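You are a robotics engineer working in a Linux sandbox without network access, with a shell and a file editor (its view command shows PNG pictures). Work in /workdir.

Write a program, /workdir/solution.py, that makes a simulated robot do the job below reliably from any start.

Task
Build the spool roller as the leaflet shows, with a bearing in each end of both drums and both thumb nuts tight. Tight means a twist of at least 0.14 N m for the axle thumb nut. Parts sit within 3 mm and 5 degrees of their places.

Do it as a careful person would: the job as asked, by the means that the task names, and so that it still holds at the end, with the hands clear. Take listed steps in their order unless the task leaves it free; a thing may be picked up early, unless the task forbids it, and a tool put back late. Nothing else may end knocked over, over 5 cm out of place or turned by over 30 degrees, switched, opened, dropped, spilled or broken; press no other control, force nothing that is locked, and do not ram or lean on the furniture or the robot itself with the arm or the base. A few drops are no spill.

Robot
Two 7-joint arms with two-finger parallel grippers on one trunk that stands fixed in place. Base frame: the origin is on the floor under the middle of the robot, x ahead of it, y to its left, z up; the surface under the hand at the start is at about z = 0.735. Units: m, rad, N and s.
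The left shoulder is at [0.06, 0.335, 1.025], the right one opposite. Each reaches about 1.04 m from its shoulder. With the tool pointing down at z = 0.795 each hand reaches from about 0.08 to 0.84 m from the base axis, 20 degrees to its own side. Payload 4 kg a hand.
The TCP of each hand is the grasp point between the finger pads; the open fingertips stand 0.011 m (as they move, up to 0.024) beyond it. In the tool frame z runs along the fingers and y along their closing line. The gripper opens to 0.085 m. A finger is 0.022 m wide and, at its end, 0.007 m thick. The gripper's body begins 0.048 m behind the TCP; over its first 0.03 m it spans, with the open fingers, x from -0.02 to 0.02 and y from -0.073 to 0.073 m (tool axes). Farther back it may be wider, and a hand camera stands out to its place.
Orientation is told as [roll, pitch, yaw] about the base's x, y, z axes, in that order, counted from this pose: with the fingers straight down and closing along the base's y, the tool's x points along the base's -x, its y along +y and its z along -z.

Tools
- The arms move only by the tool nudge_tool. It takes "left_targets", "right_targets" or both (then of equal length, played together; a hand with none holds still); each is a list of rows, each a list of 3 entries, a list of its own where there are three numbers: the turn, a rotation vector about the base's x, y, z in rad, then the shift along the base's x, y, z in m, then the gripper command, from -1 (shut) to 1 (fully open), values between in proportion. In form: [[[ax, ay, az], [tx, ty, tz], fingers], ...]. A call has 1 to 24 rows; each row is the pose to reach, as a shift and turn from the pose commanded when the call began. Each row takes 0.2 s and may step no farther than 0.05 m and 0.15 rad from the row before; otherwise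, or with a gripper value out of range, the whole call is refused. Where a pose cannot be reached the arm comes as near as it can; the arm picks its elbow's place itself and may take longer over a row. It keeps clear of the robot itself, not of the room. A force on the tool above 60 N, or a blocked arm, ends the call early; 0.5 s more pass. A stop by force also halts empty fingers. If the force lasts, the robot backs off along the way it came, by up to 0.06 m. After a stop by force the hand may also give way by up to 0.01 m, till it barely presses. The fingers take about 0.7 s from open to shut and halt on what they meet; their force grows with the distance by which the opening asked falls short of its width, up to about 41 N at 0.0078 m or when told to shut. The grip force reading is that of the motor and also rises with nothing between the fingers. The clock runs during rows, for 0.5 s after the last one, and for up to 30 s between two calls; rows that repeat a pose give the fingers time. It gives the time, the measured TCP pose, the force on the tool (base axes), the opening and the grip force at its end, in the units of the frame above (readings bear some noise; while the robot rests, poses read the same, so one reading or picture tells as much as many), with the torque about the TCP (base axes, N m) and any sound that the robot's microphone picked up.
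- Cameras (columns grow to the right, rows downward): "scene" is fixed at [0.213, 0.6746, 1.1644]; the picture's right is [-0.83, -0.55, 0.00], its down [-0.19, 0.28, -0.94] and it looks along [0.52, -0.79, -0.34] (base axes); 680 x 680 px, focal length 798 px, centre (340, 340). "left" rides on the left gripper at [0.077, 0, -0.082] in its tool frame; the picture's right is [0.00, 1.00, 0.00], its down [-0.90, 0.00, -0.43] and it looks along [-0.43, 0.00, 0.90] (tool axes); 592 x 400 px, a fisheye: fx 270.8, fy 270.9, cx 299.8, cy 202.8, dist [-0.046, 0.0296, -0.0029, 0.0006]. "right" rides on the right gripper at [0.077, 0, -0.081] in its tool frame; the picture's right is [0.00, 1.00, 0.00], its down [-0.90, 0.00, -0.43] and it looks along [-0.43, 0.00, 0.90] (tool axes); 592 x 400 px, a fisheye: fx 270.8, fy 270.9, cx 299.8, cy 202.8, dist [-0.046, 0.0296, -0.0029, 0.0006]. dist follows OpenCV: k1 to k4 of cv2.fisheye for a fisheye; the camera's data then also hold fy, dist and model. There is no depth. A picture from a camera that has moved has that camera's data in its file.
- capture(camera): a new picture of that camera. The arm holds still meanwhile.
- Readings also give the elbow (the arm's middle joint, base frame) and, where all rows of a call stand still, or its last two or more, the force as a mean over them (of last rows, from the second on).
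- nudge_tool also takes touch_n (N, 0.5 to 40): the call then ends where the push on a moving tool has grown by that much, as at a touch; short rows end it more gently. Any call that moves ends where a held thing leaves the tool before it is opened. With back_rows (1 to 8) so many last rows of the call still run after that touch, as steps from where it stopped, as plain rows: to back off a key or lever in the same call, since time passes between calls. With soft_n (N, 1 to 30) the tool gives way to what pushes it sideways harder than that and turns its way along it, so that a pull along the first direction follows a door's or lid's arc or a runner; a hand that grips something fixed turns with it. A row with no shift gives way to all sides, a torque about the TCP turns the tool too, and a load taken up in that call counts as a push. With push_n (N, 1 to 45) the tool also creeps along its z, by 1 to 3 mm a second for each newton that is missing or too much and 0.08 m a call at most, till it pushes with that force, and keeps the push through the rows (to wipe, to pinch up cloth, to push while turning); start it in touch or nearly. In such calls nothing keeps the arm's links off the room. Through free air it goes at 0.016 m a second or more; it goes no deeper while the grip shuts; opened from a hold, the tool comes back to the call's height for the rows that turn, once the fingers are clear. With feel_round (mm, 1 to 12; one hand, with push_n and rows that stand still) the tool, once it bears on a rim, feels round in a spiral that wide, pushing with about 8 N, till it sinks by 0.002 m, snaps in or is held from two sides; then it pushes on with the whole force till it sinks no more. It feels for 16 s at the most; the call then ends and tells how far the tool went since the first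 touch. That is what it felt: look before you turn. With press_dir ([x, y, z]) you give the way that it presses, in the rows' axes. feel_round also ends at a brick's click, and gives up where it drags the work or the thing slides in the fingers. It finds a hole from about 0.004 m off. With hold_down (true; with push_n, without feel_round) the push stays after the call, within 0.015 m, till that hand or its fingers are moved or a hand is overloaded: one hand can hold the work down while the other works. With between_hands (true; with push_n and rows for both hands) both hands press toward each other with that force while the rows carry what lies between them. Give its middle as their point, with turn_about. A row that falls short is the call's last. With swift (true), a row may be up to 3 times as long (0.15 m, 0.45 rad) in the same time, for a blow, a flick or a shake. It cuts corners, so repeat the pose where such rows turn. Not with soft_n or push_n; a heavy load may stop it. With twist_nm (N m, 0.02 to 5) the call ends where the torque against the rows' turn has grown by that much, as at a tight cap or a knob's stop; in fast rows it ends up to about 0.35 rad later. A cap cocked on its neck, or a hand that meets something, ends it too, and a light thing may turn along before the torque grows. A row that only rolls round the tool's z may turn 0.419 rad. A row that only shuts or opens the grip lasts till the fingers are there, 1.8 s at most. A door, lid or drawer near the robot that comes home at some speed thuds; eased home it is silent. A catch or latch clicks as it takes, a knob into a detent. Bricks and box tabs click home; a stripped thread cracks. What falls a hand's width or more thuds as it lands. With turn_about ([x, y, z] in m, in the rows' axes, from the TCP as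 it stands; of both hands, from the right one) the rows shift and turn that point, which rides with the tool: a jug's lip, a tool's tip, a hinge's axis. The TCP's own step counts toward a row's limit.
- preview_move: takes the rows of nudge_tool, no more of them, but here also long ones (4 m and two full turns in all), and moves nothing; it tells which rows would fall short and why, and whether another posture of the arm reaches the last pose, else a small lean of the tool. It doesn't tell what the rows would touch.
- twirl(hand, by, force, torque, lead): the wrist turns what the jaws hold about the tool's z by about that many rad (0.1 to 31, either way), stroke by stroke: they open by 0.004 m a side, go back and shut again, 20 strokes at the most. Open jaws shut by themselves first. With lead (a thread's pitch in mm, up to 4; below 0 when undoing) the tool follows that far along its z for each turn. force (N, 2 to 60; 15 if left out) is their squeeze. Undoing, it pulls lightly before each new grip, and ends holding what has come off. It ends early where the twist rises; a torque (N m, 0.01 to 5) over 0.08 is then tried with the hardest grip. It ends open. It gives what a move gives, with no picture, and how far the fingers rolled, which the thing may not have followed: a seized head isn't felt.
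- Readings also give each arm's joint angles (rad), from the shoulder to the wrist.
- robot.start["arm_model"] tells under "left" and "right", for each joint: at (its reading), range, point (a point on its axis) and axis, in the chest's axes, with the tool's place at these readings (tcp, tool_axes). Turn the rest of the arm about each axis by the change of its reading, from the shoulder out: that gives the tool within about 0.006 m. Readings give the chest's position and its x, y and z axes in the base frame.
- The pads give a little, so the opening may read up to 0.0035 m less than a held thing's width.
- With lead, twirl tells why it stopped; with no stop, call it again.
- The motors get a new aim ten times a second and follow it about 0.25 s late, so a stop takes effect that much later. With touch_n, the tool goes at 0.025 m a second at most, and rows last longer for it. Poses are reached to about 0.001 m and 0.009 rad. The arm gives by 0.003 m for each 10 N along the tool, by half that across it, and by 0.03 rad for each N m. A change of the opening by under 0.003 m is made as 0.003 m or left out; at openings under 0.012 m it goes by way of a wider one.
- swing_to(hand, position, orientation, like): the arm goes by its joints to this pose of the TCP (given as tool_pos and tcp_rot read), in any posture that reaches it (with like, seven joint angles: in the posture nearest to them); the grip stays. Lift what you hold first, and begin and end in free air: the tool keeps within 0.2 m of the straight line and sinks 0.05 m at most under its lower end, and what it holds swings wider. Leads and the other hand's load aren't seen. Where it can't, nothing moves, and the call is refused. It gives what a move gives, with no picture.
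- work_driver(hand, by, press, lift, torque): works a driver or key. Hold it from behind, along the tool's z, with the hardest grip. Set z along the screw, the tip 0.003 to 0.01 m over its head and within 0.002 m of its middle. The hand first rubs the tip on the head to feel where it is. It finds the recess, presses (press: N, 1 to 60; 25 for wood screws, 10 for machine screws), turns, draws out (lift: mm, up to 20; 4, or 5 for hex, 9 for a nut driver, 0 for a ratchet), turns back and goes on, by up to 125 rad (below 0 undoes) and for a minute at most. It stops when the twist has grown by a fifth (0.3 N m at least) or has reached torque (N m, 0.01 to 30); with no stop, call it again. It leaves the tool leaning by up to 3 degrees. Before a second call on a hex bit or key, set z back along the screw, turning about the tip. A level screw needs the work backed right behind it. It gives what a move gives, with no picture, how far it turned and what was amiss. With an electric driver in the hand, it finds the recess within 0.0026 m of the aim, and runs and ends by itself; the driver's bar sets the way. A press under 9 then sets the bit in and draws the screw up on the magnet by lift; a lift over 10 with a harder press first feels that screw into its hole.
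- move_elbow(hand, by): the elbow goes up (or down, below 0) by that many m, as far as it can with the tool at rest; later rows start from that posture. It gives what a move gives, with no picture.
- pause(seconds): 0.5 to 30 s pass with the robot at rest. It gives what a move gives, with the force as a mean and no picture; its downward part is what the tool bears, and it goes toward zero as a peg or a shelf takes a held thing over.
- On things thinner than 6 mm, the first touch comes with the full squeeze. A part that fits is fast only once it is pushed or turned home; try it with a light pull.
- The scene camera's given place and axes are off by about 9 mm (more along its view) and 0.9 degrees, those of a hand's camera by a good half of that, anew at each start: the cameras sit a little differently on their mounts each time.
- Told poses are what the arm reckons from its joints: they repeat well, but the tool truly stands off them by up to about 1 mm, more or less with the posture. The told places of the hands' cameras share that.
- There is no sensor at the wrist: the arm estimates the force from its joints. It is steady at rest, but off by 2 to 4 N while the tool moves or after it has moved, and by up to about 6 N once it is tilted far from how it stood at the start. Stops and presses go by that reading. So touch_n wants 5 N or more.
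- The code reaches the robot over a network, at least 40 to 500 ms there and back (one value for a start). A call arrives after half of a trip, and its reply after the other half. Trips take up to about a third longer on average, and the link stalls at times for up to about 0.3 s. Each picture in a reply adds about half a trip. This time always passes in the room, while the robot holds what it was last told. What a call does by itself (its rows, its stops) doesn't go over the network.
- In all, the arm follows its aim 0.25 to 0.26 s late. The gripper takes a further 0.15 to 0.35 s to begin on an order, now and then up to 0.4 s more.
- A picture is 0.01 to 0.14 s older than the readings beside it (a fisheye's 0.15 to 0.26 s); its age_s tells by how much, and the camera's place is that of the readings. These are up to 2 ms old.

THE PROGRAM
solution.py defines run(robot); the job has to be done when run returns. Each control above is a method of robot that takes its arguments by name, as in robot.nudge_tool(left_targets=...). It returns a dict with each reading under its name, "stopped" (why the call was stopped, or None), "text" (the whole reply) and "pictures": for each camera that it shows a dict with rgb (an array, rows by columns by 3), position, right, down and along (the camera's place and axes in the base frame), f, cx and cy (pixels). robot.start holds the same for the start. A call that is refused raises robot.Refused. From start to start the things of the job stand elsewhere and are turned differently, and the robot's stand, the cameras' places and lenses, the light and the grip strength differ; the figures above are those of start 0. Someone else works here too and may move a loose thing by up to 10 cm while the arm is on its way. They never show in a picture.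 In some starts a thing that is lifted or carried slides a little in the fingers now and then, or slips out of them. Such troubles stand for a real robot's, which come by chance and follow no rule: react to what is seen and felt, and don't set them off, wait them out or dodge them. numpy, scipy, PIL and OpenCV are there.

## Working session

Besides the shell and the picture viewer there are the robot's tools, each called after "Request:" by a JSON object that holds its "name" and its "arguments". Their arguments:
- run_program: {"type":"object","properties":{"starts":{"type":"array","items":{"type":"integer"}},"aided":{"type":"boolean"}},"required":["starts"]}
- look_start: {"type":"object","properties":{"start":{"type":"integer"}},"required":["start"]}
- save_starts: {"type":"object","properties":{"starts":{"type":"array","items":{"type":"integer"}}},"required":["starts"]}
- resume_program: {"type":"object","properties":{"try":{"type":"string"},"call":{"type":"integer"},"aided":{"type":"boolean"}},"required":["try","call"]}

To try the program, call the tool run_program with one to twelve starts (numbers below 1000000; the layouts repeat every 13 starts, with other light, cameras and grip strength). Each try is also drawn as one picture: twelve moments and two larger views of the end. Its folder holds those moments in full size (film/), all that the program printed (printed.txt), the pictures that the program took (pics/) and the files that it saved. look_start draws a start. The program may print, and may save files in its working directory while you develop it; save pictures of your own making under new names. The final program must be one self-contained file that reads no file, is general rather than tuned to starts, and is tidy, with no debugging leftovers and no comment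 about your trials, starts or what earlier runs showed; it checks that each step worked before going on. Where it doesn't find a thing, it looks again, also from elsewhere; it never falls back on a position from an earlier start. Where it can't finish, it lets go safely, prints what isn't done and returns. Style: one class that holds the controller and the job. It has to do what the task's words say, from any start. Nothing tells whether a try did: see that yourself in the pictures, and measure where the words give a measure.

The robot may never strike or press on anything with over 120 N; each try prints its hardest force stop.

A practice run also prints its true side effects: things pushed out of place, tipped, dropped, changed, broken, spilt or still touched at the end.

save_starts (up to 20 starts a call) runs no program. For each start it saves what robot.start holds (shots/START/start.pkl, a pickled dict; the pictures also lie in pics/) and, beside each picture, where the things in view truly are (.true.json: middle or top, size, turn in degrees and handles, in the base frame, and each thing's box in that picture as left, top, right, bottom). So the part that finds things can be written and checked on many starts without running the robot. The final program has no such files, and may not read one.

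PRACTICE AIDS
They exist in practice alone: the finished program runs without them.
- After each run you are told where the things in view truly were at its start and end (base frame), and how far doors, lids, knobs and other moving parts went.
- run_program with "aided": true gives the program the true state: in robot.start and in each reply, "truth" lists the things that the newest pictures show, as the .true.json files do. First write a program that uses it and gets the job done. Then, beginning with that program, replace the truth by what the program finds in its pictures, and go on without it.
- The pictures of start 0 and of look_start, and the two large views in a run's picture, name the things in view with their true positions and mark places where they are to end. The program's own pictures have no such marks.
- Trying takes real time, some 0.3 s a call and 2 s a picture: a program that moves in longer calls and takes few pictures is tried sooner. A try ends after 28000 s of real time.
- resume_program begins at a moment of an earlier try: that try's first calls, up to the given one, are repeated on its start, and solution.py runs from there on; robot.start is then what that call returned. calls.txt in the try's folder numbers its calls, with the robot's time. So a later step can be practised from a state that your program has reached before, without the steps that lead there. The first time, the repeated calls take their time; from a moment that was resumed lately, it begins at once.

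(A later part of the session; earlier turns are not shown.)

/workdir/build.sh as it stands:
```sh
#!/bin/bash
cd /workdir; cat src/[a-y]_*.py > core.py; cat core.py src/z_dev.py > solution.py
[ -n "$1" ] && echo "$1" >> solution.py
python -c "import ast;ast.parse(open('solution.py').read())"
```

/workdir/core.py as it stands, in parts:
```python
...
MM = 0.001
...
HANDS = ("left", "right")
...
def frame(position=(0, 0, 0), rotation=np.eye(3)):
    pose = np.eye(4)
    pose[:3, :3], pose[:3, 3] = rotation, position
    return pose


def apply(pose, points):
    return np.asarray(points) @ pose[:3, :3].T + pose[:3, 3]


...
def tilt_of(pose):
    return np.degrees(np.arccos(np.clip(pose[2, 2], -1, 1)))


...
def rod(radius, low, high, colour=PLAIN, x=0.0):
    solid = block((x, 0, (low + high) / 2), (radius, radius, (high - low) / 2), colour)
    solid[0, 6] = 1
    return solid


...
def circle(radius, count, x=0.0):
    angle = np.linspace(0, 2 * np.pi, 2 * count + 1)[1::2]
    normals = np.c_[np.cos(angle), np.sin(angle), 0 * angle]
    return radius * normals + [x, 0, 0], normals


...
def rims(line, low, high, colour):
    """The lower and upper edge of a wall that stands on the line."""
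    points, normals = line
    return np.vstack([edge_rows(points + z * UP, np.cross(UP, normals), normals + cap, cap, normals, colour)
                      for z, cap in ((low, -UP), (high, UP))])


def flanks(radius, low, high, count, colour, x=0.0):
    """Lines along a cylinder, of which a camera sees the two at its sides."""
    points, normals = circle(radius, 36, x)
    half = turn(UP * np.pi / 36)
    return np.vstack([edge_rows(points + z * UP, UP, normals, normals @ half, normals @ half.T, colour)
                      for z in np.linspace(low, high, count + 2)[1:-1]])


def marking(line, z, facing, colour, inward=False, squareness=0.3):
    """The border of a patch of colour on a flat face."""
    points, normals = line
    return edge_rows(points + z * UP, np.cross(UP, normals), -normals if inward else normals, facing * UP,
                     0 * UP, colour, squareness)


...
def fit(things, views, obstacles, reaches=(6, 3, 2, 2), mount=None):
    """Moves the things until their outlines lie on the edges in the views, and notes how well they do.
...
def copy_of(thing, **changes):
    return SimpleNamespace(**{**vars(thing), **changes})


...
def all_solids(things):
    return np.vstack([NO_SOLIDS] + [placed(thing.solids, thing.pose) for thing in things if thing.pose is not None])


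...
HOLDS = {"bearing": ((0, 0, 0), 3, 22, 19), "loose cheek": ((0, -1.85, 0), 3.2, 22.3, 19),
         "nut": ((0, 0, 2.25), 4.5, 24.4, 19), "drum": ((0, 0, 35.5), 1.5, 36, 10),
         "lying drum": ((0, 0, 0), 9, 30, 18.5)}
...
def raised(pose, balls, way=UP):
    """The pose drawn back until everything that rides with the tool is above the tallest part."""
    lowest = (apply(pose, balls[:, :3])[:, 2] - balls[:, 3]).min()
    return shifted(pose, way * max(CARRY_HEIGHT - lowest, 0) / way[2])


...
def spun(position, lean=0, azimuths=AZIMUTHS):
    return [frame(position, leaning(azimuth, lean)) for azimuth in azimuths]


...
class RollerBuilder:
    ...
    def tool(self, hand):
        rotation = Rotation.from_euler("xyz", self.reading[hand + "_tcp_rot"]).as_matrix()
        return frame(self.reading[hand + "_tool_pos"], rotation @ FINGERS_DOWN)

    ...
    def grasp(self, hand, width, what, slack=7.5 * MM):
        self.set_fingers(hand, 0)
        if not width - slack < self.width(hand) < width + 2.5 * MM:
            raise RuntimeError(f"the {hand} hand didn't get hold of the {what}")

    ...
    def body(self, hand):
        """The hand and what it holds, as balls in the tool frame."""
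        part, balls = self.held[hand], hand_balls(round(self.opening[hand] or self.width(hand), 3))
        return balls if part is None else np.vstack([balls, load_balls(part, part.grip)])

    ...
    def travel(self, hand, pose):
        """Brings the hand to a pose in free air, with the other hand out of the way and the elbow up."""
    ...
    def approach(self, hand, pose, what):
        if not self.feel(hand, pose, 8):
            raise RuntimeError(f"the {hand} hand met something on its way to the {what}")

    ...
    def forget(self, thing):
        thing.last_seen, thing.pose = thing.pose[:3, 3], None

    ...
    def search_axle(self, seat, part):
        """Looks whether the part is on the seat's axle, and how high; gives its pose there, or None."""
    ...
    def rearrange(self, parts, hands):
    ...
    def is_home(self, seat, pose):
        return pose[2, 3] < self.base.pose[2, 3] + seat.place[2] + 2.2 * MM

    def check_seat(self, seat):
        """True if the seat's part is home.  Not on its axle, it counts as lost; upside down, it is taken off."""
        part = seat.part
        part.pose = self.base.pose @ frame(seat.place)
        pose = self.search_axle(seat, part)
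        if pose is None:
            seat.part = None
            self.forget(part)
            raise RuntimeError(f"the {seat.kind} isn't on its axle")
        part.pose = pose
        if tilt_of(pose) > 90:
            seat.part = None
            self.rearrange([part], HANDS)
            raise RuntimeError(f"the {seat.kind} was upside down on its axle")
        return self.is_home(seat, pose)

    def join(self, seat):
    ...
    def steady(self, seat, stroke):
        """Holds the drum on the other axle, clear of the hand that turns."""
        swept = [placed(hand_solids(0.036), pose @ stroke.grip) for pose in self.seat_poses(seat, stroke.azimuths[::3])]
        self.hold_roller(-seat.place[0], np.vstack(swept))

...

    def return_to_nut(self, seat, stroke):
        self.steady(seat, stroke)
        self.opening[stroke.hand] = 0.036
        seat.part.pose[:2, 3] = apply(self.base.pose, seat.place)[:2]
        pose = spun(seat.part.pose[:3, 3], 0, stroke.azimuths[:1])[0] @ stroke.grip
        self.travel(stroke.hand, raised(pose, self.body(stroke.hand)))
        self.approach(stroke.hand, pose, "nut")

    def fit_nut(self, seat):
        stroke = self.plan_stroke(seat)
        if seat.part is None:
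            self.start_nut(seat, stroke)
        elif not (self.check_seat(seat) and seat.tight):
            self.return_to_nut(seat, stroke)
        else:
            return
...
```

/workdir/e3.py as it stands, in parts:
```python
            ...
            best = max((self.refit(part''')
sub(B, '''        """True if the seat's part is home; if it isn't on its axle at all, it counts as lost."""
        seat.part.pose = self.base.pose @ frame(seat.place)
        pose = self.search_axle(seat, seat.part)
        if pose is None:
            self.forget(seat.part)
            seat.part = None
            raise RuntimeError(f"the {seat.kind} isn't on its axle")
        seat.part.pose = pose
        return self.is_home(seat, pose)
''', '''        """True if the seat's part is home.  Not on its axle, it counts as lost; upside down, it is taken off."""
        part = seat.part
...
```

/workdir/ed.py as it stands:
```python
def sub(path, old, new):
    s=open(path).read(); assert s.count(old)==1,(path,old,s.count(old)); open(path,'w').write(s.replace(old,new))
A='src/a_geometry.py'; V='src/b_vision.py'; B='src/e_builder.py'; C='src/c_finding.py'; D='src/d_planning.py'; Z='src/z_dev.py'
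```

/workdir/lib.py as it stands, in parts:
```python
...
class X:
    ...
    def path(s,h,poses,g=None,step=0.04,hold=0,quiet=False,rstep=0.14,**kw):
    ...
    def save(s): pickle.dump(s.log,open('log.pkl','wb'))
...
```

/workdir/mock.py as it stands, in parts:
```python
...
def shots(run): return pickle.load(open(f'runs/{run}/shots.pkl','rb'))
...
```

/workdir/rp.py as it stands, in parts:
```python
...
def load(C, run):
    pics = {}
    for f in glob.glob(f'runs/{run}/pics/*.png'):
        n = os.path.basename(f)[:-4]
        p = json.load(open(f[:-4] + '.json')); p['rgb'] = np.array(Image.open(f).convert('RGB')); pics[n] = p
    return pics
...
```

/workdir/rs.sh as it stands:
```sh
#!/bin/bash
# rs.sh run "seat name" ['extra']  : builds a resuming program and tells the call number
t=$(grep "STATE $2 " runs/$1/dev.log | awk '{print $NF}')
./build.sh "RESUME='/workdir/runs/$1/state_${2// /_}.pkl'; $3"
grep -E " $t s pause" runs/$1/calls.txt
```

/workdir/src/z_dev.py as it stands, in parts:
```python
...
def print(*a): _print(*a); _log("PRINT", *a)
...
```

```bash
cd /workdir; cat > e4.py <<'E'
from ed import *
sub(B, '''        """True if the seat's part is home.  Not on its axle, it counts as lost; upside down, it is taken off."""
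        part = seat.part
        part.pose = self.base.pose @ frame(seat.place)
        pose = self.search_axle(seat, part)
        if pose is None:
            seat.part = None
            self.forget(part)
            raise RuntimeError(f"the {seat.kind} isn't on its axle")
        part.pose = pose
        if tilt_of(pose) > 90:
            seat.part = None
            self.rearrange([part], HANDS)
            raise RuntimeError(f"the {seat.kind} was upside down on its axle")
        return self.is_home(seat, pose)
''', '''        """True if the seat's part is home; if it isn't on its axle at all, it counts as lost."""
        seat.part.pose = self.base.pose @ frame(seat.place)
        pose = self.search_axle(seat, seat.part)
        if pose is None:
            self.forget(seat.part)
            seat.part = None
            raise RuntimeError(f"the {seat.kind} isn't on its axle")
        seat.part.pose = pose
        return self.is_home(seat, pose)
''')
sub(B, '''        return pose[2, 3] < self.base.pose[2, 3] + seat.place[2] + 2.2 * MM
''', '''        return tilt_of(pose) < 90 and pose[2, 3] < self.base.pose[2, 3] + seat.place[2] + 2.2 * MM
''')
sub(B, '''    def return_to_nut(self, seat, stroke):
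        self.steady(seat, stroke)
        self.opening[stroke.hand] = 0.036
        seat.part.pose[:2, 3] = apply(self.base.pose, seat.place)[:2]
        pose = spun(seat.part.pose[:3, 3], 0, stroke.azimuths[:1])[0] @ stroke.grip
        self.travel(stroke.hand, raised(pose, self.body(stroke.hand)))
        self.approach(stroke.hand, pose, "nut")
''', '''    def return_to_nut(self, seat, stroke):
        """Brings the fingers round the nut on the axle; one that is upside down is gripped to be taken off."""
        hand, nut = stroke.hand, seat.part
        self.steady(seat, stroke)
        self.opening[hand] = 0.036
        nut.pose[:2, 3] = apply(self.base.pose, seat.place)[:2]
        pose = spun(nut.pose[:3, 3], 0, stroke.azimuths[:1])[0] @ stroke.grip
        self.travel(hand, raised(pose, self.body(hand)))
        self.approach(hand, pose, "nut")
        if tilt_of(nut.pose) > 90:
            self.grasp(hand, HOLDS["nut"][2] * MM, "nut")
            nut.hold, nut.grip = HOLDS["nut"], np.linalg.inv(nut.pose) @ self.tool(hand)
            self.held[hand], seat.part = nut, None
            raise RuntimeError("the nut is upside down on its axle")
''')
E
python e4.py; cat src/[a-y]_*.py > core.py
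awk '/INJECTED sight back/{n++} n==2' runs/043_start214/dev.log | grep -E "twists|stroke|PRINT|look" | awk '/twists/{printf "%s/%s ", $2,$3; next} /look/{printf "\n L "; next} {print}' | cut -c1-230 | head -60; grep stroke runs/043_start214/dev.log | uniq -c
```

```text
 L -0.13/0.06 -0.05/0.07 -0.02/0.13 
 L -0.08/0.03 -0.05/0.03 -0.03/0.01 -0.12/0.03 0.00/0.07 -0.06/0.01 0.01/0.02 -0.05/0.01 -0.07/0.01 0.00/0.02 -0.02/0.01 0.13/0.01 
 L -0.01/0.04 0.00/0.03 0.02/-0.01 0.02/0.00 -0.05/-0.01 0.03/0.04 -0.05/0.03 0.03/0.07 
 L 0.00/0.05 -0.05/0.00 0.03/0.01 0.04/0.01 0.00/0.01 -0.03/0.00 -0.02/0.07 0.08/0.07 
 L 0.03/0.01 0.11/-0.03 
 L -0.02/-0.03 0.05/-0.04 -0.08/-0.02 -0.03/-0.03 0.05/-0.04 -0.09/-0.03 -0.08/-0.02 -0.06/-0.03 -0.11/-0.02 -0.02/-0.03 -0.12/-0.03 0.04/-0.03 
 L 0.04/0.02 0.01/0.00 -0.01/0.00 0.12/0.00 0.02/-0.04 0.11/0.03 0.06/0.04 0.15/0.06 
 L 0.05/0.04 -0.03/0.02 -0.10/0.04 -0.05/0.01 -0.01/0.02 0.29/0.44 
 L -0.11/-0.10 -0.11/-0.09 -0.09/-0.06 -0.02/-0.06 0.04/0.08 -0.01/0.13 0.02/0.12 0.00/0.10 -0.12/0.08 -0.12/0.06 0.00/0.07 -0.15/-0.01 
 L 0.16/0.20 
 L 0.01/0.06 0.03/-0.10 -0.13/-0.10 0.15/-0.12 0.14/-0.01 0.21/0.06 0.08/0.08 0.10/0.10 0.07/0.07 0.04/0.06 0.06/0.02 -0.03/-0.07 
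 L 0.16/0.32 
 L PRINT thumb nut 2: the nut isn't tight yet
    stroke right 0 179 -121

 L 
 L 
 L -0.03/0.02 -0.01/0.11 0.02/0.11 -0.13/0.02 -0.14/-0.02 -0.17/-0.03 
 L 0.12/0.01 0.10/0.09 0.09/0.09 0.24/0.04 0.06/0.05 0.05/0.06 -0.10/0.17 -0.03/0.13 -0.23/0.07 -0.04/0.12 0.00/0.15 0.20/0.16 
 L PRINT thumb nut 2: the axle cheek is no longer where it was

 L 
 L 
 L 
 L 
 L 
 L 
 L 
 L 
 L 
 L 
 L 
 L     stroke right 0 179 -121

 L 
 L 
 L 0.34/0.16 
 L -0.08/0.04 -0.19/-0.00 0.03/0.01 0.00/-0.00 0.12/0.02 0.15/0.03 0.10/0.01 0.01/0.02 -0.02/0.02 0.06/0.08 -0.08/0.09 -0.14/-0.03 
 L 0.25/0.17 
 L 0.06/-0.05 -0.05/-0.12 0.09/-0.09 0.15/-0.10 0.26/-0.08 0.20/-0.02 0.13/0.00 0.14/0.02 0.04/0.04 0.20/-0.01 -0.10/-0.03 -0.04/-0.03 
 L 0.26/0.00 0.01/0.09 0.11/0.17 
 L -0.14/-0.02 -0.14/-0.01 0.02/-0.01 0.08/0.05 0.24/0.08 0.18/0.08 0.17/0.09 0.05/0.07 -0.02/0.08 0.05/0.10 -0.18/0.08 -0.12/0.04 0.26/-0.00 0.23/-0.01 0.04/-0.02 0.23/-0.01 0.33/0.03 0.25/0.04 0.27/0.05 0.17/0.05 0.12/-0.05 0.05
 L 0.12/-0.10 
 L -0.03/0.02 -0.03/-0.06 -0.01/-0.06 0.06/-0.08 0.20/-0.01 0.09/0.08 0.17/0.03 0.16/0.06 0.06/0.09 0.11/0.04 -0.05/0.07 -0.01/0.04 0.20/0.02 0.27/0.00 0.16/0.01 0.39/0.03 0.27/0.07 0.35/0.09 0.41/0.09 0.29/-0.02 0.29/-0.02 0.41/-
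 L 0.14/-0.11 0.13/-0.00 0.18/0.10 -0.01/0.13 
 L 0.03/-0.01 -0.15/0.02 0.02/0.01 0.11/0.01 0.20/0.04 0.08/0.08 0.08/0.10 0.02/0.09 0.09/0.08 -0.03/0.06 0.06/0.11 -0.04/0.02 
 L 0.18/-0.03 
 L 0.00/-0.02 -0.02/-0.04 0.03/0.02 0.10/0.06 0.21/0.08 0.09/0.12 0.00/0.12 -0.02/0.13 0.09/0.12 0.03/0.13 0.10/0.13 -0.08/0.06 0.20/0.01 0.17/-0.00 0.15/0.02 0.24/0.01 0.31/0.04 0.41/0.08 0.30/0.09 0.23/0.10 0.23/0.11 0.16/0.12 0
 L PRINT thumb nut 2: the nut isn't tight yet
    stroke right 0 179 -121

 L 
 L 
 L 0.01/0.12 
 L 0.07/0.05 -0.01/-0.04 0.16/-0.06 0.18/0.15 0.21/0.15 0.25/0.19 0.23/0.22 0.27/0.20 0.13/0.20 0.09/0.20 0.12/0.16 -0.04/0.04 0.14/0.04 0.14/0.11 0.12/0.08 0.26/0.17 0.37/0.18 0.43/0.24 0.29/0.25 0.23/0.23 0.30/0.19 0.17/0.16 0.1
 L PRINT thumb nut 2: in place
PRINT The spool roller is built.
      3     stroke right 0 177 -123
     10     stroke right 0 179 -121
```

```bash
cd /workdir; cat > t68.py <<'E'
import numpy as np, pickle, core as C, glob
np.set_printoptions(suppress=True, precision=2, linewidth=200)
def edges(r):
    return np.vstack([C.rims(C.circle(12.2, 32), -2.5, 7, C.BLACK), C.flanks(12.2, -2.5, 7, 3, C.BLACK),
             C.marking(C.circle(4, 16), 7, 1, C.HOLE), C.marking(C.circle(4, 10), -7, -1, C.HOLE, squareness=0.6),
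             C.rims(C.circle(r, 24), -7, -2.5, C.BRASS), C.flanks(r, -7, -2.5, 2, C.BRASS)])
cases=[]
for f in ['runs/043_start214/shots.pkl','runs/042_start217/shots.pkl']+sorted(glob.glob('runs/03[89]_*/shots.pkl')):
    for s in pickle.load(open(f,'rb')):
        v=s['view']
        for t in s['things']:
            if t.kind=='nut' and t.pose is not None and C.tilt_of(t.pose)>75 and np.linalg.norm(t.pose[:3,3]-v.pose[:3,3])<0.27:
                cases.append((t,v,C.all_solids([o for o in s['things'] if o is not t])))
print(len(cases))
res={}
for r in (7.5,7.8,8.0,8.3,8.6):
    out=[]
    for t,v,o in cases:
        u=C.copy_of(t,edges=edges(r),solids=np.vstack([C.rod(12.2,-2.5,7,C.BLACK),C.rod(r,-7,-2.5,C.BRASS)]),leeway=C.LEVEL); C.fit([u],[v],o,(6,3,2,2))
        out.append((u.match,u.expected.sum(),u.expected[0,C.BRASS],u.matched[0,C.BRASS],C.tilt_of(t.pose)))
    res[r]=np.array(out)
good=(np.max([x[:,0] for x in res.values()],0)>0.33)&(res[7.5][:,1]>30)
for r,x in res.items():
    for name,sel in (('flipped',good&(x[:,4]>160)),('side',good&(x[:,4]<=160))):
        print(r,name,sel.sum(),'match',np.percentile(x[sel,0],[2,10,50,90]),'brass share %.2f'%(x[sel,3].sum()/x[sel,2].sum()))
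E
timeout 300 python t68.py
```

```text
73
7.5 flipped 31 match [0.37 0.51 0.74 0.84] brass share 0.65
7.5 side 18 match [0.62 0.66 0.72 0.79] brass share 0.39
7.8 flipped 31 match [0.36 0.55 0.77 0.84] brass share 0.65
7.8 side 18 match [0.58 0.63 0.69 0.77] brass share 0.34
8.0 flipped 31 match [0.37 0.52 0.75 0.82] brass share 0.65
8.0 side 18 match [0.58 0.64 0.69 0.76] brass share 0.33
8.3 flipped 31 match [0.38 0.54 0.73 0.82] brass share 0.60
8.3 side 18 match [0.58 0.64 0.68 0.76] brass share 0.29
8.6 flipped 31 match [0.32 0.44 0.69 0.79] brass share 0.53
8.6 side 18 match [0.57 0.61 0.66 0.75] brass share 0.23
```

```bash
cd /workdir; ./rs.sh 042_start214 "thumb nut 2" "
$(cat hook4.txt)"
```

```text
433 707.1 s pause
```

Request:
{"name": "resume_program", "arguments": {"try": "042_start214", "call": 433, "aided": true}}

```text
start 214: the program ran to its end; ended at 1439 s after 345 calls; force stops 0; side effects: none; picture: runs/044_start214/film.png
truly, at the start (base frame, m): drum bearing middle [0.635, 0.155, 0.756], turned -90.0 degrees; roller drum middle [0.801, 0.174, 0.783], turned 90.0 degrees; drum bearing middle [0.655, 0.215, 0.756], turned -90.0 degrees; drum bearing middle [0.635, -0.115, 0.756], turned -90.0 degrees; roller drum middle [0.65, -0.239, 0.783], turned 69.0 degrees; drum bearing middle [0.655, -0.175, 0.756], turned -90.0 degrees; loose cheek middle [0.786, 0.02, 0.758], turned -90.0 degrees; axle thumb nut middle [0.578, 0.142, 0.753], turned -110.0 degrees; axle thumb nut middle [0.524, -0.05, 0.742], turned -164.0 degrees; axle cheek middle [0.666, 0.02, 0.794], turned -90.0 degrees; spool roller kit board middle [0.705, 0.02, 0.746], turned -90.0 degrees
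truly, at the end (base frame, m): roller drum middle [0.67, 0.069, 0.791], turned 90.0 degrees; roller drum middle [0.669, -0.03, 0.791], turned 67.0 degrees; loose cheek middle [0.666, 0.02, 0.832], turned -91.0 degrees; axle thumb nut middle [0.67, 0.069, 0.844], turned 10.0 degrees; axle thumb nut middle [0.669, -0.031, 0.844], turned -32.0 degrees; axle cheek middle [0.666, 0.02, 0.794], turned -91.0 degrees; spool roller kit board middle [0.705, 0.02, 0.746], turned -90.0 degrees
thumb nut 2: the right hand didn't get hold of the nut
thumb nut 2: the nut is upside down on its axle
thumb nut 2: the nut isn't where it was left
thumb nut 2: in place
The spool roller is built.
```

```bash
cd /workdir; ./build.sh; cp core.py solution.py; cp core.py final_v2.py; md5sum solution.py; diff final_v1.py solution.py; awk 'length>120' solution.py | wc -l; grep -nE "open\(|pickle|truth|DEV|INJECT" solution.py; python -m pyflakes solution.py 2>&1 | head; python -c "print([(s,s%13) for s in range(300,314)])"
```

```text
5971f03ffc6fcf013947eb03b923553d  solution.py
354a355,360
> def unhidden(view, points, solids):
>     eye = view.pose[:3, 3]
>     depths = ray_depths(eye, unit(points - eye), solids).min(1, initial=np.inf)
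>     return in_picture(view, project(view, points)) & (depths > np.linalg.norm(points - eye, axis=1))
> 
> 
436a443,450
> def brass_on_top(view, pose, solids):
>     """Whether the view shows brass where a nut in that pose has its black face; the outline hardly tells that."""
>     ring = apply(pose, MM * (circle(6, 12)[0] + 7.5 * UP))
>     shown = unhidden(view, ring, solids) & (unit(view.pose[:3, 3] - ring) @ pose[:3, 2] > 0.4)
>     rgb = sample(view, project(view, ring[None]))[0]
>     return (shown & (standout(rgb, BRASS) > 0.3) & (standout(rgb, ORANGE) < 0.65)).mean() > 0.3
> 
> 
458a473,474
>                 if thing.kind == "nut" and brass_on_top(slipped, thing.pose, blockers):
>                     counts[n, v, 1] = 0
507,512d522
< def unhidden(view, points, solids):
<     eye = view.pose[:3, 3]
<     depths = ray_depths(eye, unit(points - eye), solids).min(1, initial=np.inf)
<     return in_picture(view, project(view, points)) & (depths > np.linalg.norm(points - eye, axis=1))
< 
< 
1241a1252,1253
>             if part.kind == "nut" and brass_on_top(views[-1], home, views[-1].hands):
>                 home = home @ frame(rotation=leaning(0, 180))
1607c1619
<         return pose[2, 3] < self.base.pose[2, 3] + seat.place[2] + 2.2 * MM
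---
>         return tilt_of(pose) < 90 and pose[2, 3] < self.base.pose[2, 3] + seat.place[2] + 2.2 * MM
1741a1754,1755
>         """Brings the fingers round the nut on the axle; one that is upside down is gripped to be taken off."""
>         hand, nut = stroke.hand, seat.part
1743,1747c1757,1766
<         self.opening[stroke.hand] = 0.036
<         seat.part.pose[:2, 3] = apply(self.base.pose, seat.place)[:2]
<         pose = spun(seat.part.pose[:3, 3], 0, stroke.azimuths[:1])[0] @ stroke.grip
<         self.travel(stroke.hand, raised(pose, self.body(stroke.hand)))
<         self.approach(stroke.hand, pose, "nut")
---
>         self.opening[hand] = 0.036
>         nut.pose[:2, 3] = apply(self.base.pose, seat.place)[:2]
>         pose = spun(nut.pose[:3, 3], 0, stroke.azimuths[:1])[0] @ stroke.grip
>         self.travel(hand, raised(pose, self.body(hand)))
>         self.approach(hand, pose, "nut")
>         if tilt_of(nut.pose) > 90:
>             self.grasp(hand, HOLDS["nut"][2] * MM, "nut")
>             nut.hold, nut.grip = HOLDS["nut"], np.linalg.inv(nut.pose) @ self.tool(hand)
>             self.held[hand], seat.part = nut, None
>             raise RuntimeError("the nut is upside down on its axle")
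0
python3.13: No module named pyflakes
[(300, 1), (301, 2), (302, 3), (303, 4), (304, 5), (305, 6), (306, 7), (307, 8), (308, 9), (309, 10), (310, 11), (311, 12), (312, 0), (313, 1)]
```

Request:
{"name": "run_program", "arguments": {"starts": [300,301,302,303,304,305,306,307,308,309,310,311]}}

```text
start 300: the program ran to its end; ended at 1018 s after 540 calls; force stops 0; side effects: none; picture: runs/045_start300/film.png
truly, at the start (base frame, m): drum bearing middle [0.635, 0.155, 0.756], turned -90.0 degrees; roller drum middle [0.713, 0.207, 0.783], turned -113.0 degrees; drum bearing middle [0.655, 0.215, 0.756], turned -90.0 degrees; drum bearing middle [0.635, -0.115, 0.756], turned -90.0 degrees; roller drum middle [0.706, -0.254, 0.783], turned -140.0 degrees; drum bearing middle [0.655, -0.175, 0.756], turned -90.0 degrees; loose cheek middle [0.786, 0.02, 0.758], turned -90.0 degrees; axle thumb nut middle [0.546, 0.097, 0.746], turned 113.0 degrees; axle thumb nut middle [0.591, -0.098, 0.753], turned -4.0 degrees; axle cheek middle [0.666, 0.02, 0.794], turned -90.0 degrees; spool roller kit board middle [0.705, 0.02, 0.746], turned -90.0 degrees
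truly, at the end (base frame, m): roller drum middle [0.671, 0.07, 0.791], turned -115.0 degrees; roller drum middle [0.669, -0.029, 0.791], turned -141.0 degrees; loose cheek middle [0.666, 0.021, 0.832], turned -92.0 degrees; axle thumb nut middle [0.668, -0.029, 0.844], turned -125.0 degrees; axle thumb nut middle [0.671, 0.071, 0.844], turned 149.0 degrees; axle cheek middle [0.666, 0.021, 0.794], turned -92.0 degrees; spool roller kit board middle [0.705, 0.02, 0.746], turned -90.0 degrees
lower bearing 1: in place
lower bearing 2: in place
drum 1: in place
drum 2: in place
upper bearing 1: in place
upper bearing 2: in place
loose cheek: in place
thumb nut 1: in place
thumb nut 2: in place
The spool roller is built.

start 301: the program ran to its end; ended at 977 s after 573 calls; force stops 0; side effects: none; picture: runs/045_start301/film.png
truly, at the start (base frame, m): drum bearing middle [0.635, 0.155, 0.756], turned -90.0 degrees; roller drum middle [0.702, 0.287, 0.783], turned -9.0 degrees; drum bearing middle [0.655, 0.215, 0.756], turned -90.0 degrees; drum bearing middle [0.635, -0.115, 0.756], turned -90.0 degrees; roller drum middle [0.648, -0.244, 0.783], turned 167.0 degrees; drum bearing middle [0.655, -0.175, 0.756], turned -90.0 degrees; loose cheek middle [0.786, 0.02, 0.758], turned -90.0 degrees; axle thumb nut middle [0.674, 0.161, 0.753], turned 25.0 degrees; axle thumb nut middle [0.547, -0.037, 0.746], turned 120.0 degrees; axle cheek middle [0.666, 0.02, 0.794], turned -90.0 degrees; spool roller kit board middle [0.705, 0.02, 0.746], turned -90.0 degrees
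truly, at the end (base frame, m): roller drum middle [0.67, 0.069, 0.791], turned -10.0 degrees; roller drum middle [0.67, -0.031, 0.791], turned 167.0 degrees; loose cheek middle [0.666, 0.02, 0.832], turned -90.0 degrees; axle thumb nut middle [0.67, 0.069, 0.844], turned 148.0 degrees; axle thumb nut middle [0.67, -0.031, 0.844], turned -98.0 degrees; axle cheek middle [0.666, 0.019, 0.794], turned -90.0 degrees; spool roller kit board middle [0.705, 0.02, 0.746], turned -90.0 degrees
lower bearing 1: in place
lower bearing 2: in place
drum 1: in place
drum 2: in place
upper bearing 1: in place
upper bearing 2: in place
loose cheek: in place
thumb nut 1: in place
thumb nut 2: in place
The spool roller is built.

start 302: the program ran to its end; ended at 1157 s after 649 calls; force stops 0; side effects: none; picture: runs/045_start302/film.png
truly, at the start (base frame, m): drum bearing middle [0.635, 0.155, 0.756], turned -90.0 degrees; roller drum middle [0.696, 0.287, 0.783], turned 135.0 degrees; drum bearing middle [0.655, 0.215, 0.756], turned -90.0 degrees; drum bearing middle [0.635, -0.115, 0.756], turned -90.0 degrees; roller drum middle [0.776, -0.23, 0.783], turned 25.0 degrees; drum bearing middle [0.655, -0.175, 0.756], turned -90.0 degrees; loose cheek middle [0.786, 0.02, 0.758], turned -90.0 degrees; axle thumb nut middle [0.547, 0.131, 0.746], turned -82.0 degrees; axle thumb nut middle [0.578, -0.107, 0.753], turned 141.0 degrees; axle cheek middle [0.666, 0.02, 0.794], turned -90.0 degrees
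truly, at the end (base frame, m): roller drum middle [0.667, -0.029, 0.791], turned -28.0 degrees; roller drum middle [0.67, 0.07, 0.791], turned 38.0 degrees; loose cheek middle [0.664, 0.021, 0.832], turned -92.0 degrees; axle thumb nut middle [0.667, -0.029, 0.844], turned 43.0 degrees; axle thumb nut middle [0.67, 0.071, 0.844], turned -68.0 degrees; axle cheek middle [0.664, 0.021, 0.794], turned -92.0 degrees; spool roller kit board middle [0.705, 0.02, 0.746], turned -90.0 degrees
lower bearing 1: in place
lower bearing 2: in place
drum 1: the drum slipped out of the left hand
drum 1: in place
drum 2: the drum slipped out of the left hand
drum 2: in place
upper bearing 1: in place
upper bearing 2: in place
loose cheek: in place
thumb nut 1: in place
thumb nut 2: in place
The spool roller is built.

start 303: the program ran to its end; ended at 1255 s after 752 calls; force stops 0; side effects: none; picture: runs/045_start303/film.png
truly, at the start (base frame, m): drum bearing middle [0.765, -0.205, 0.756], turned 90.0 degrees; roller drum middle [0.59, -0.293, 0.783], turned -139.0 degrees; drum bearing middle [0.745, -0.265, 0.756], turned 90.0 degrees; drum bearing middle [0.765, 0.065, 0.756], turned 90.0 degrees; roller drum middle [0.62, 0.125, 0.783], turned -31.0 degrees; drum bearing middle [0.745, 0.125, 0.756], turned 90.0 degrees; loose cheek middle [0.614, -0.07, 0.758], turned 90.0 degrees; axle thumb nut middle [0.842, -0.205, 0.753], turned -102.0 degrees; axle thumb nut middle [0.69, 0.052, 0.753], turned 90.0 degrees; leaflet middle [0.44, -0.07, 0.868], turned 90.0 degrees; spool roller kit board middle [0.695, -0.07, 0.746], turned 90.0 degrees; axle cheek middle [0.734, -0.07, 0.794], turned 90.0 degrees
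truly, at the end (base frame, m): roller drum middle [0.73, -0.12, 0.791], turned -138.0 degrees; roller drum middle [0.73, -0.021, 0.791], turned -30.0 degrees; loose cheek middle [0.734, -0.07, 0.832], turned 90.0 degrees; axle thumb nut middle [0.73, -0.02, 0.844], turned -42.0 degrees; axle thumb nut middle [0.73, -0.12, 0.844], turned -153.0 degrees; leaflet middle [0.44, -0.07, 0.868], turned 90.0 degrees; spool roller kit board middle [0.695, -0.07, 0.746], turned 90.0 degrees; axle cheek middle [0.734, -0.07, 0.794], turned 90.0 degrees
lower bearing 1: in place
lower bearing 2: in place
drum 1: in place
drum 2: in place
upper bearing 1: in place
upper bearing 2: in place
loose cheek: in place
thumb nut 1: in place
thumb nut 2: in place
The spool roller is built.

start 304: the program ran to its end; ended at 1877 s after 954 calls; force stops 0; side effects: none; picture: runs/045_start304/film.png
truly, at the start (base frame, m): drum bearing middle [0.635, 0.155, 0.756], turned -90.0 degrees; roller drum middle [0.577, 0.248, 0.783], turned -91.0 degrees; drum bearing middle [0.655, 0.215, 0.756], turned -90.0 degrees; drum bearing middle [0.635, -0.115, 0.756], turned -90.0 degrees; roller drum middle [0.773, -0.237, 0.783], turned 52.0 degrees; drum bearing middle [0.655, -0.175, 0.756], turned -90.0 degrees; loose cheek middle [0.786, 0.02, 0.758], turned -90.0 degrees; axle thumb nut middle [0.582, 0.114, 0.753], turned -73.0 degrees; axle thumb nut middle [0.562, -0.103, 0.753], turned -90.0 degrees; axle cheek middle [0.666, 0.02, 0.794], turned -90.0 degrees; spool roller kit board middle [0.705, 0.02, 0.746], turned -90.0 degrees
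truly, at the end (base frame, m): roller drum middle [0.662, 0.045, 0.791], turned -117.0 degrees; roller drum middle [0.612, -0.041, 0.791], turned -75.0 degrees; loose cheek middle [0.634, 0.004, 0.832], turned -120.0 degrees; axle thumb nut middle [0.663, 0.046, 0.844], turned 24.0 degrees; axle thumb nut middle [0.612, -0.041, 0.844], turned 12.0 degrees; axle cheek middle [0.634, 0.005, 0.794], turned -120.0 degrees; spool roller kit board middle [0.705, 0.02, 0.746], turned -90.0 degrees
lower bearing 1: in place
lower bearing 2: in place
drum 1: the drum slipped out of the right hand
drum 1: in place
drum 2: the drum slipped out of the right hand
drum 2: in place
upper bearing 1: in place
upper bearing 2: in place
loose cheek: in place
thumb nut 1: the nut slipped out of the left hand
thumb nut 1: in place
thumb nut 2: the nut slipped out of the right hand
thumb nut 2: the axle cheek is no longer where it was
thumb nut 2: the nut slipped out of the right hand
thumb nut 2: the nut slipped out of the right hand
thumb nut 2: in place
The spool roller is built.

start 305: the program ran to its end; ended at 1156 s after 616 calls; force stops 0; side effects: none; picture: runs/045_start305/film.png
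truly, at the start (base frame, m): drum bearing middle [0.635, 0.155, 0.756], turned -90.0 degrees; roller drum middle [0.801, 0.174, 0.783], turned 90.0 degrees; drum bearing middle [0.655, 0.215, 0.756], turned -90.0 degrees; drum bearing middle [0.635, -0.115, 0.756], turned -90.0 degrees; roller drum middle [0.65, -0.239, 0.783], turned 69.0 degrees; drum bearing middle [0.655, -0.175, 0.756], turned -90.0 degrees; loose cheek middle [0.786, 0.02, 0.758], turned -90.0 degrees; axle thumb nut middle [0.578, 0.142, 0.753], turned -110.0 degrees; axle thumb nut middle [0.524, -0.05, 0.742], turned -164.0 degrees; axle cheek middle [0.666, 0.02, 0.794], turned -90.0 degrees; spool roller kit board middle [0.705, 0.02, 0.746], turned -90.0 degrees
truly, at the end (base frame, m): roller drum middle [0.67, 0.07, 0.791], turned 89.0 degrees; roller drum middle [0.669, -0.03, 0.791], turned 71.0 degrees; loose cheek middle [0.665, 0.02, 0.832], turned -91.0 degrees; axle thumb nut middle [0.67, 0.07, 0.844], turned 11.0 degrees; axle thumb nut middle [0.669, -0.03, 0.844], turned -76.0 degrees; axle cheek middle [0.665, 0.02, 0.794], turned -91.0 degrees; spool roller kit board middle [0.705, 0.02, 0.746], turned -90.0 degrees
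lower bearing 1: in place
lower bearing 2: in place
drum 1: in place
drum 2: in place
upper bearing 1: in place
upper bearing 2: in place
loose cheek: in place
thumb nut 1: in place
thumb nut 2: the nut isn't where it was left
thumb nut 2: in place
The spool roller is built.

start 306: the program ran to its end; ended at 1281 s after 669 calls; force stops 0; side effects: none; picture: runs/045_start306/film.png
truly, at the start (base frame, m): drum bearing middle [0.635, 0.155, 0.756], turned -90.0 degrees; roller drum middle [0.785, 0.256, 0.783], turned 130.0 degrees; drum bearing middle [0.655, 0.215, 0.756], turned -90.0 degrees; drum bearing middle [0.635, -0.115, 0.756], turned -90.0 degrees; roller drum middle [0.652, -0.247, 0.783], turned -118.0 degrees; drum bearing middle [0.655, -0.175, 0.756], turned -90.0 degrees; loose cheek middle [0.786, 0.02, 0.758], turned -90.0 degrees; axle thumb nut middle [0.687, 0.134, 0.753], turned -78.0 degrees; axle thumb nut middle [0.541, -0.069, 0.747], turned 100.0 degrees; axle cheek middle [0.666, 0.02, 0.794], turned -90.0 degrees; spool roller kit board middle [0.705, 0.02, 0.746], turned -90.0 degrees
truly, at the end (base frame, m): roller drum middle [0.667, -0.029, 0.791], turned -26.0 degrees; roller drum middle [0.67, 0.071, 0.791], turned -96.0 degrees; loose cheek middle [0.665, 0.021, 0.832], turned -92.0 degrees; axle thumb nut middle [0.67, 0.071, 0.844], turned -4.0 degrees; axle thumb nut middle [0.667, -0.029, 0.844], turned -131.0 degrees; axle cheek middle [0.665, 0.022, 0.794], turned -92.0 degrees; spool roller kit board middle [0.705, 0.02, 0.746], turned -90.0 degrees
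lower bearing 1: in place
lower bearing 2: in place
drum 1: the drum slipped out of the left hand
drum 1: in place
drum 2: the drum slipped out of the left hand
drum 2: in place
upper bearing 1: in place
upper bearing 2: in place
loose cheek: in place
thumb nut 1: in place
thumb nut 2: in place
The spool roller is built.

start 307: the program ran to its end; ended at 1523 s after 748 calls; force stops 0; side effects: none; picture: runs/045_start307/film.png
truly, at the start (base frame, m): drum bearing middle [0.635, 0.155, 0.756], turned -90.0 degrees; roller drum middle [0.678, 0.309, 0.783], turned 53.0 degrees; drum bearing middle [0.655, 0.215, 0.756], turned -90.0 degrees; drum bearing middle [0.635, -0.115, 0.756], turned -90.0 degrees; roller drum middle [0.694, -0.241, 0.783], turned -65.0 degrees; drum bearing middle [0.655, -0.175, 0.756], turned -90.0 degrees; loose cheek middle [0.786, 0.02, 0.758], turned -90.0 degrees; axle thumb nut middle [0.591, 0.183, 0.753], turned 126.0 degrees; axle thumb nut middle [0.547, -0.132, 0.747], turned -47.0 degrees; axle cheek middle [0.666, 0.02, 0.794], turned -90.0 degrees; spool roller kit board middle [0.705, 0.02, 0.746], turned -90.0 degrees
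truly, at the end (base frame, m): roller drum middle [0.67, 0.071, 0.791], turned 56.0 degrees; roller drum middle [0.669, -0.029, 0.791], turned -63.0 degrees; loose cheek middle [0.665, 0.021, 0.832], turned -91.0 degrees; axle thumb nut middle [0.67, 0.071, 0.844], turned -114.0 degrees; axle thumb nut middle [0.669, -0.029, 0.844], turned -84.0 degrees; axle cheek middle [0.665, 0.021, 0.794], turned -91.0 degrees; spool roller kit board middle [0.705, 0.02, 0.746], turned -90.0 degrees
lower bearing 1: in place
lower bearing 2: in place
drum 1: in place
drum 2: in place
upper bearing 1: in place
upper bearing 2: in place
loose cheek: in place
thumb nut 1: in place
thumb nut 2: the nut is no longer where it was
thumb nut 2: the nut slipped out of the right hand
thumb nut 2: the nut slipped out of the right hand
thumb nut 2: in place
The spool roller is built.

start 308: the program ran to its end; ended at 985 s after 589 calls; force stops 0; side effects: none; picture: runs/045_start308/film.png
truly, at the start (base frame, m): drum bearing middle [0.635, 0.155, 0.756], turned -90.0 degrees; roller drum middle [0.779, 0.176, 0.783], turned 75.0 degrees; drum bearing middle [0.655, 0.215, 0.756], turned -90.0 degrees; drum bearing middle [0.635, -0.115, 0.756], turned -90.0 degrees; roller drum middle [0.75, -0.224, 0.783], turned -111.0 degrees; drum bearing middle [0.655, -0.175, 0.756], turned -90.0 degrees; loose cheek middle [0.786, 0.02, 0.758], turned -90.0 degrees; axle thumb nut middle [0.528, 0.144, 0.742], turned -133.0 degrees; axle thumb nut middle [0.594, -0.079, 0.753], turned -159.0 degrees; axle cheek middle [0.666, 0.02, 0.794], turned -90.0 degrees; spool roller kit board middle [0.705, 0.02, 0.746], turned -90.0 degrees
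truly, at the end (base frame, m): roller drum middle [0.669, 0.07, 0.791], turned 75.0 degrees; roller drum middle [0.67, -0.03, 0.791], turned -112.0 degrees; loose cheek middle [0.666, 0.02, 0.832], turned -90.0 degrees; axle thumb nut middle [0.67, -0.031, 0.844], turned -10.0 degrees; axle thumb nut middle [0.67, 0.069, 0.844], turned -23.0 degrees; axle cheek middle [0.666, 0.019, 0.794], turned -90.0 degrees; spool roller kit board middle [0.705, 0.02, 0.746], turned -90.0 degrees
lower bearing 1: in place
lower bearing 2: in place
drum 1: in place
drum 2: in place
upper bearing 1: in place
upper bearing 2: in place
loose cheek: in place
thumb nut 1: in place
thumb nut 2: the nut slipped out of the right hand
thumb nut 2: in place
The spool roller is built.

start 309: the program ran to its end; ended at 1487 s after 841 calls; force stops 0; side effects: none; picture: runs/045_start309/film.png
truly, at the start (base frame, m): drum bearing middle [0.635, 0.155, 0.756], turned -90.0 degrees; roller drum middle [0.723, 0.305, 0.783], turned -168.0 degrees; drum bearing middle [0.655, 0.215, 0.756], turned -90.0 degrees; drum bearing middle [0.635, -0.115, 0.756], turned -90.0 degrees; roller drum middle [0.682, -0.231, 0.783], turned -74.0 degrees; drum bearing middle [0.655, -0.175, 0.756], turned -90.0 degrees; loose cheek middle [0.786, 0.02, 0.758], turned -90.0 degrees; axle thumb nut middle [0.736, 0.125, 0.753], turned 102.0 degrees; axle thumb nut middle [0.584, -0.108, 0.753], turned 162.0 degrees; axle cheek middle [0.666, 0.02, 0.794], turned -90.0 degrees; spool roller kit board middle [0.705, 0.02, 0.746], turned -90.0 degrees
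truly, at the end (base frame, m): roller drum middle [0.669, -0.03, 0.791], turned 105.0 degrees; roller drum middle [0.67, 0.07, 0.791], turned -59.0 degrees; loose cheek middle [0.665, 0.02, 0.832], turned -91.0 degrees; axle thumb nut middle [0.668, -0.03, 0.844], turned -37.0 degrees; axle thumb nut middle [0.67, 0.07, 0.844], turned -48.0 degrees; axle cheek middle [0.665, 0.02, 0.794], turned -91.0 degrees; spool roller kit board middle [0.705, 0.02, 0.746], turned -90.0 degrees
lower bearing 1: in place
lower bearing 2: in place
drum 1: the drum slipped out of the left hand
drum 1: in place
drum 2: the drum slipped out of the left hand
drum 2: the drum slipped out of the left hand
drum 2: in place
upper bearing 1: in place
upper bearing 2: in place
loose cheek: in place
thumb nut 1: in place
thumb nut 2: the nut slipped out of the right hand
thumb nut 2: in place
The spool roller is built.

start 310: the program ran to its end; ended at 914 s after 505 calls; force stops 0; side effects: none; picture: runs/045_start310/film.png
truly, at the start (base frame, m): drum bearing middle [0.585, 0.105, 0.756], turned -90.0 degrees; roller drum middle [0.712, 0.248, 0.783], turned -8.0 degrees; drum bearing middle [0.605, 0.165, 0.756], turned -90.0 degrees; drum bearing middle [0.585, -0.165, 0.756], turned -90.0 degrees; roller drum middle [0.753, -0.202, 0.783], turned -67.0 degrees; drum bearing middle [0.605, -0.225, 0.756], turned -90.0 degrees; loose cheek middle [0.736, -0.03, 0.758], turned -90.0 degrees; axle thumb nut middle [0.537, 0.017, 0.753], turned -125.0 degrees; axle thumb nut middle [0.673, -0.066, 0.753], turned -27.0 degrees; axle cheek middle [0.616, -0.03, 0.794], turned -90.0 degrees; spool roller kit board middle [0.655, -0.03, 0.746], turned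 -90.0 degrees
truly, at the end (base frame, m): roller drum middle [0.62, 0.02, 0.791], turned -11.0 degrees; roller drum middle [0.618, -0.08, 0.791], turned -67.0 degrees; loose cheek middle [0.615, -0.03, 0.832], turned -91.0 degrees; axle thumb nut middle [0.62, 0.02, 0.844], turned 5.0 degrees; axle thumb nut middle [0.618, -0.08, 0.844], turned 112.0 degrees; axle cheek middle [0.615, -0.03, 0.794], turned -91.0 degrees; spool roller kit board middle [0.655, -0.03, 0.746], turned -90.0 degrees
lower bearing 1: in place
lower bearing 2: in place
drum 1: in place
drum 2: in place
upper bearing 1: in place
upper bearing 2: in place
loose cheek: in place
thumb nut 1: in place
thumb nut 2: in place
The spool roller is built.

start 311: the program ran to its end; ended at 844 s after 501 calls; force stops 0; side effects: none; picture: runs/045_start311/film.png
truly, at the start (base frame, m): drum bearing middle [0.635, 0.155, 0.756], turned -90.0 degrees; roller drum middle [0.814, 0.18, 0.783], turned 11.0 degrees; drum bearing middle [0.655, 0.215, 0.756], turned -90.0 degrees; drum bearing middle [0.635, -0.115, 0.756], turned -90.0 degrees; roller drum middle [0.602, -0.26, 0.783], turned -59.0 degrees; drum bearing middle [0.655, -0.175, 0.756], turned -90.0 degrees; loose cheek middle [0.786, 0.02, 0.758], turned -90.0 degrees; axle thumb nut middle [0.575, 0.184, 0.753], turned -144.0 degrees; axle thumb nut middle [0.596, -0.049, 0.753], turned -39.0 degrees; axle cheek middle [0.666, 0.02, 0.794], turned -90.0 degrees
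truly, at the end (base frame, m): roller drum middle [0.67, 0.069, 0.791], turned 5.0 degrees; roller drum middle [0.665, -0.031, 0.791], turned -60.0 degrees; loose cheek middle [0.664, 0.02, 0.832], turned -93.0 degrees; axle thumb nut middle [0.67, 0.069, 0.844], turned -26.0 degrees; axle thumb nut middle [0.665, -0.031, 0.844], turned 86.0 degrees; axle cheek middle [0.663, 0.019, 0.794], turned -93.0 degrees; spool roller kit board middle [0.705, 0.02, 0.746], turned -90.0 degrees
lower bearing 1: in place
lower bearing 2: in place
drum 1: in place
drum 2: in place
upper bearing 1: in place
upper bearing 2: in place
loose cheek: in place
thumb nut 1: in place
thumb nut 2: in place
The spool roller is built.
```

```bash
cd /workdir; ls runs/045_start300/film; python3 - <<'E'
from PIL import Image, ImageDraw
import glob,os
im=Image.open('runs/045_start300/film.png'); print(im.size)
W,H=444,300
out=Image.new('RGB',(W*4,H*3))
for i,s in enumerate(range(300,312)):
    fs=sorted(glob.glob(f'runs/045_start{s}/pics/*.png'),key=lambda f:int(os.path.basename(f).split('_')[0]))
    p=Image.open(fs[-1]).convert('RGB').resize((W,H),Image.LANCZOS)
    ImageDraw.Draw(p).text((5,5),f'{s} {os.path.basename(fs[-1])}',fill=(255,255,0))
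    out.paste(p,((i%4)*W,(i//4)*H))
out.save('/tmp/ends.png')
E
ls runs/045_start304/pics | grep png | sort -n | tail -75 | tr '\n' ' '
```

```text
00_0s.png
01_36s.png
02_60s.png
03_123s.png
04_172s.png
05_251s.png
06_314s.png
07_435s.png
08_600s.png
09_783s.png
10_873s.png
11_1018s.png
(1280, 1000)
455_left.png 468_left.png 484_left.png 499_left.png 515_left.png 530_left.png 573_right.png 576_right.png 580_left.png 584_right.png 588_right.png 598_left.png 610_left.png 614_left.png 617_left.png 621_left.png 624_left.png 628_right.png 631_right.png 635_left.png 652_left.png 656_right.png 659_right.png 663_right.png 676_right.png 680_left.png 683_left.png 687_left.png 699_left.png 703_right.png 706_right.png 710_right.png 719_left.png 722_left.png 730_right.png 734_left.png 738_left.png 741_left.png 753_left.png 757_right.png 761_right.png 765_left.png 768_left.png 772_right.png 775_right.png 779_left.png 783_right.png 787_right.png 799_right.png 803_left.png 806_left.png 810_left.png 821_left.png 825_right.png 828_right.png 833_right.png 843_left.png 847_right.png 850_right.png 854_left.png 857_left.png 861_right.png 864_right.png 868_left.png 872_right.png 877_right.png 886_left.png 893_right.png 902_right.png 917_right.png 933_right.png 948_right.png 963_right.png 974_right.png 1015_left.png 
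```

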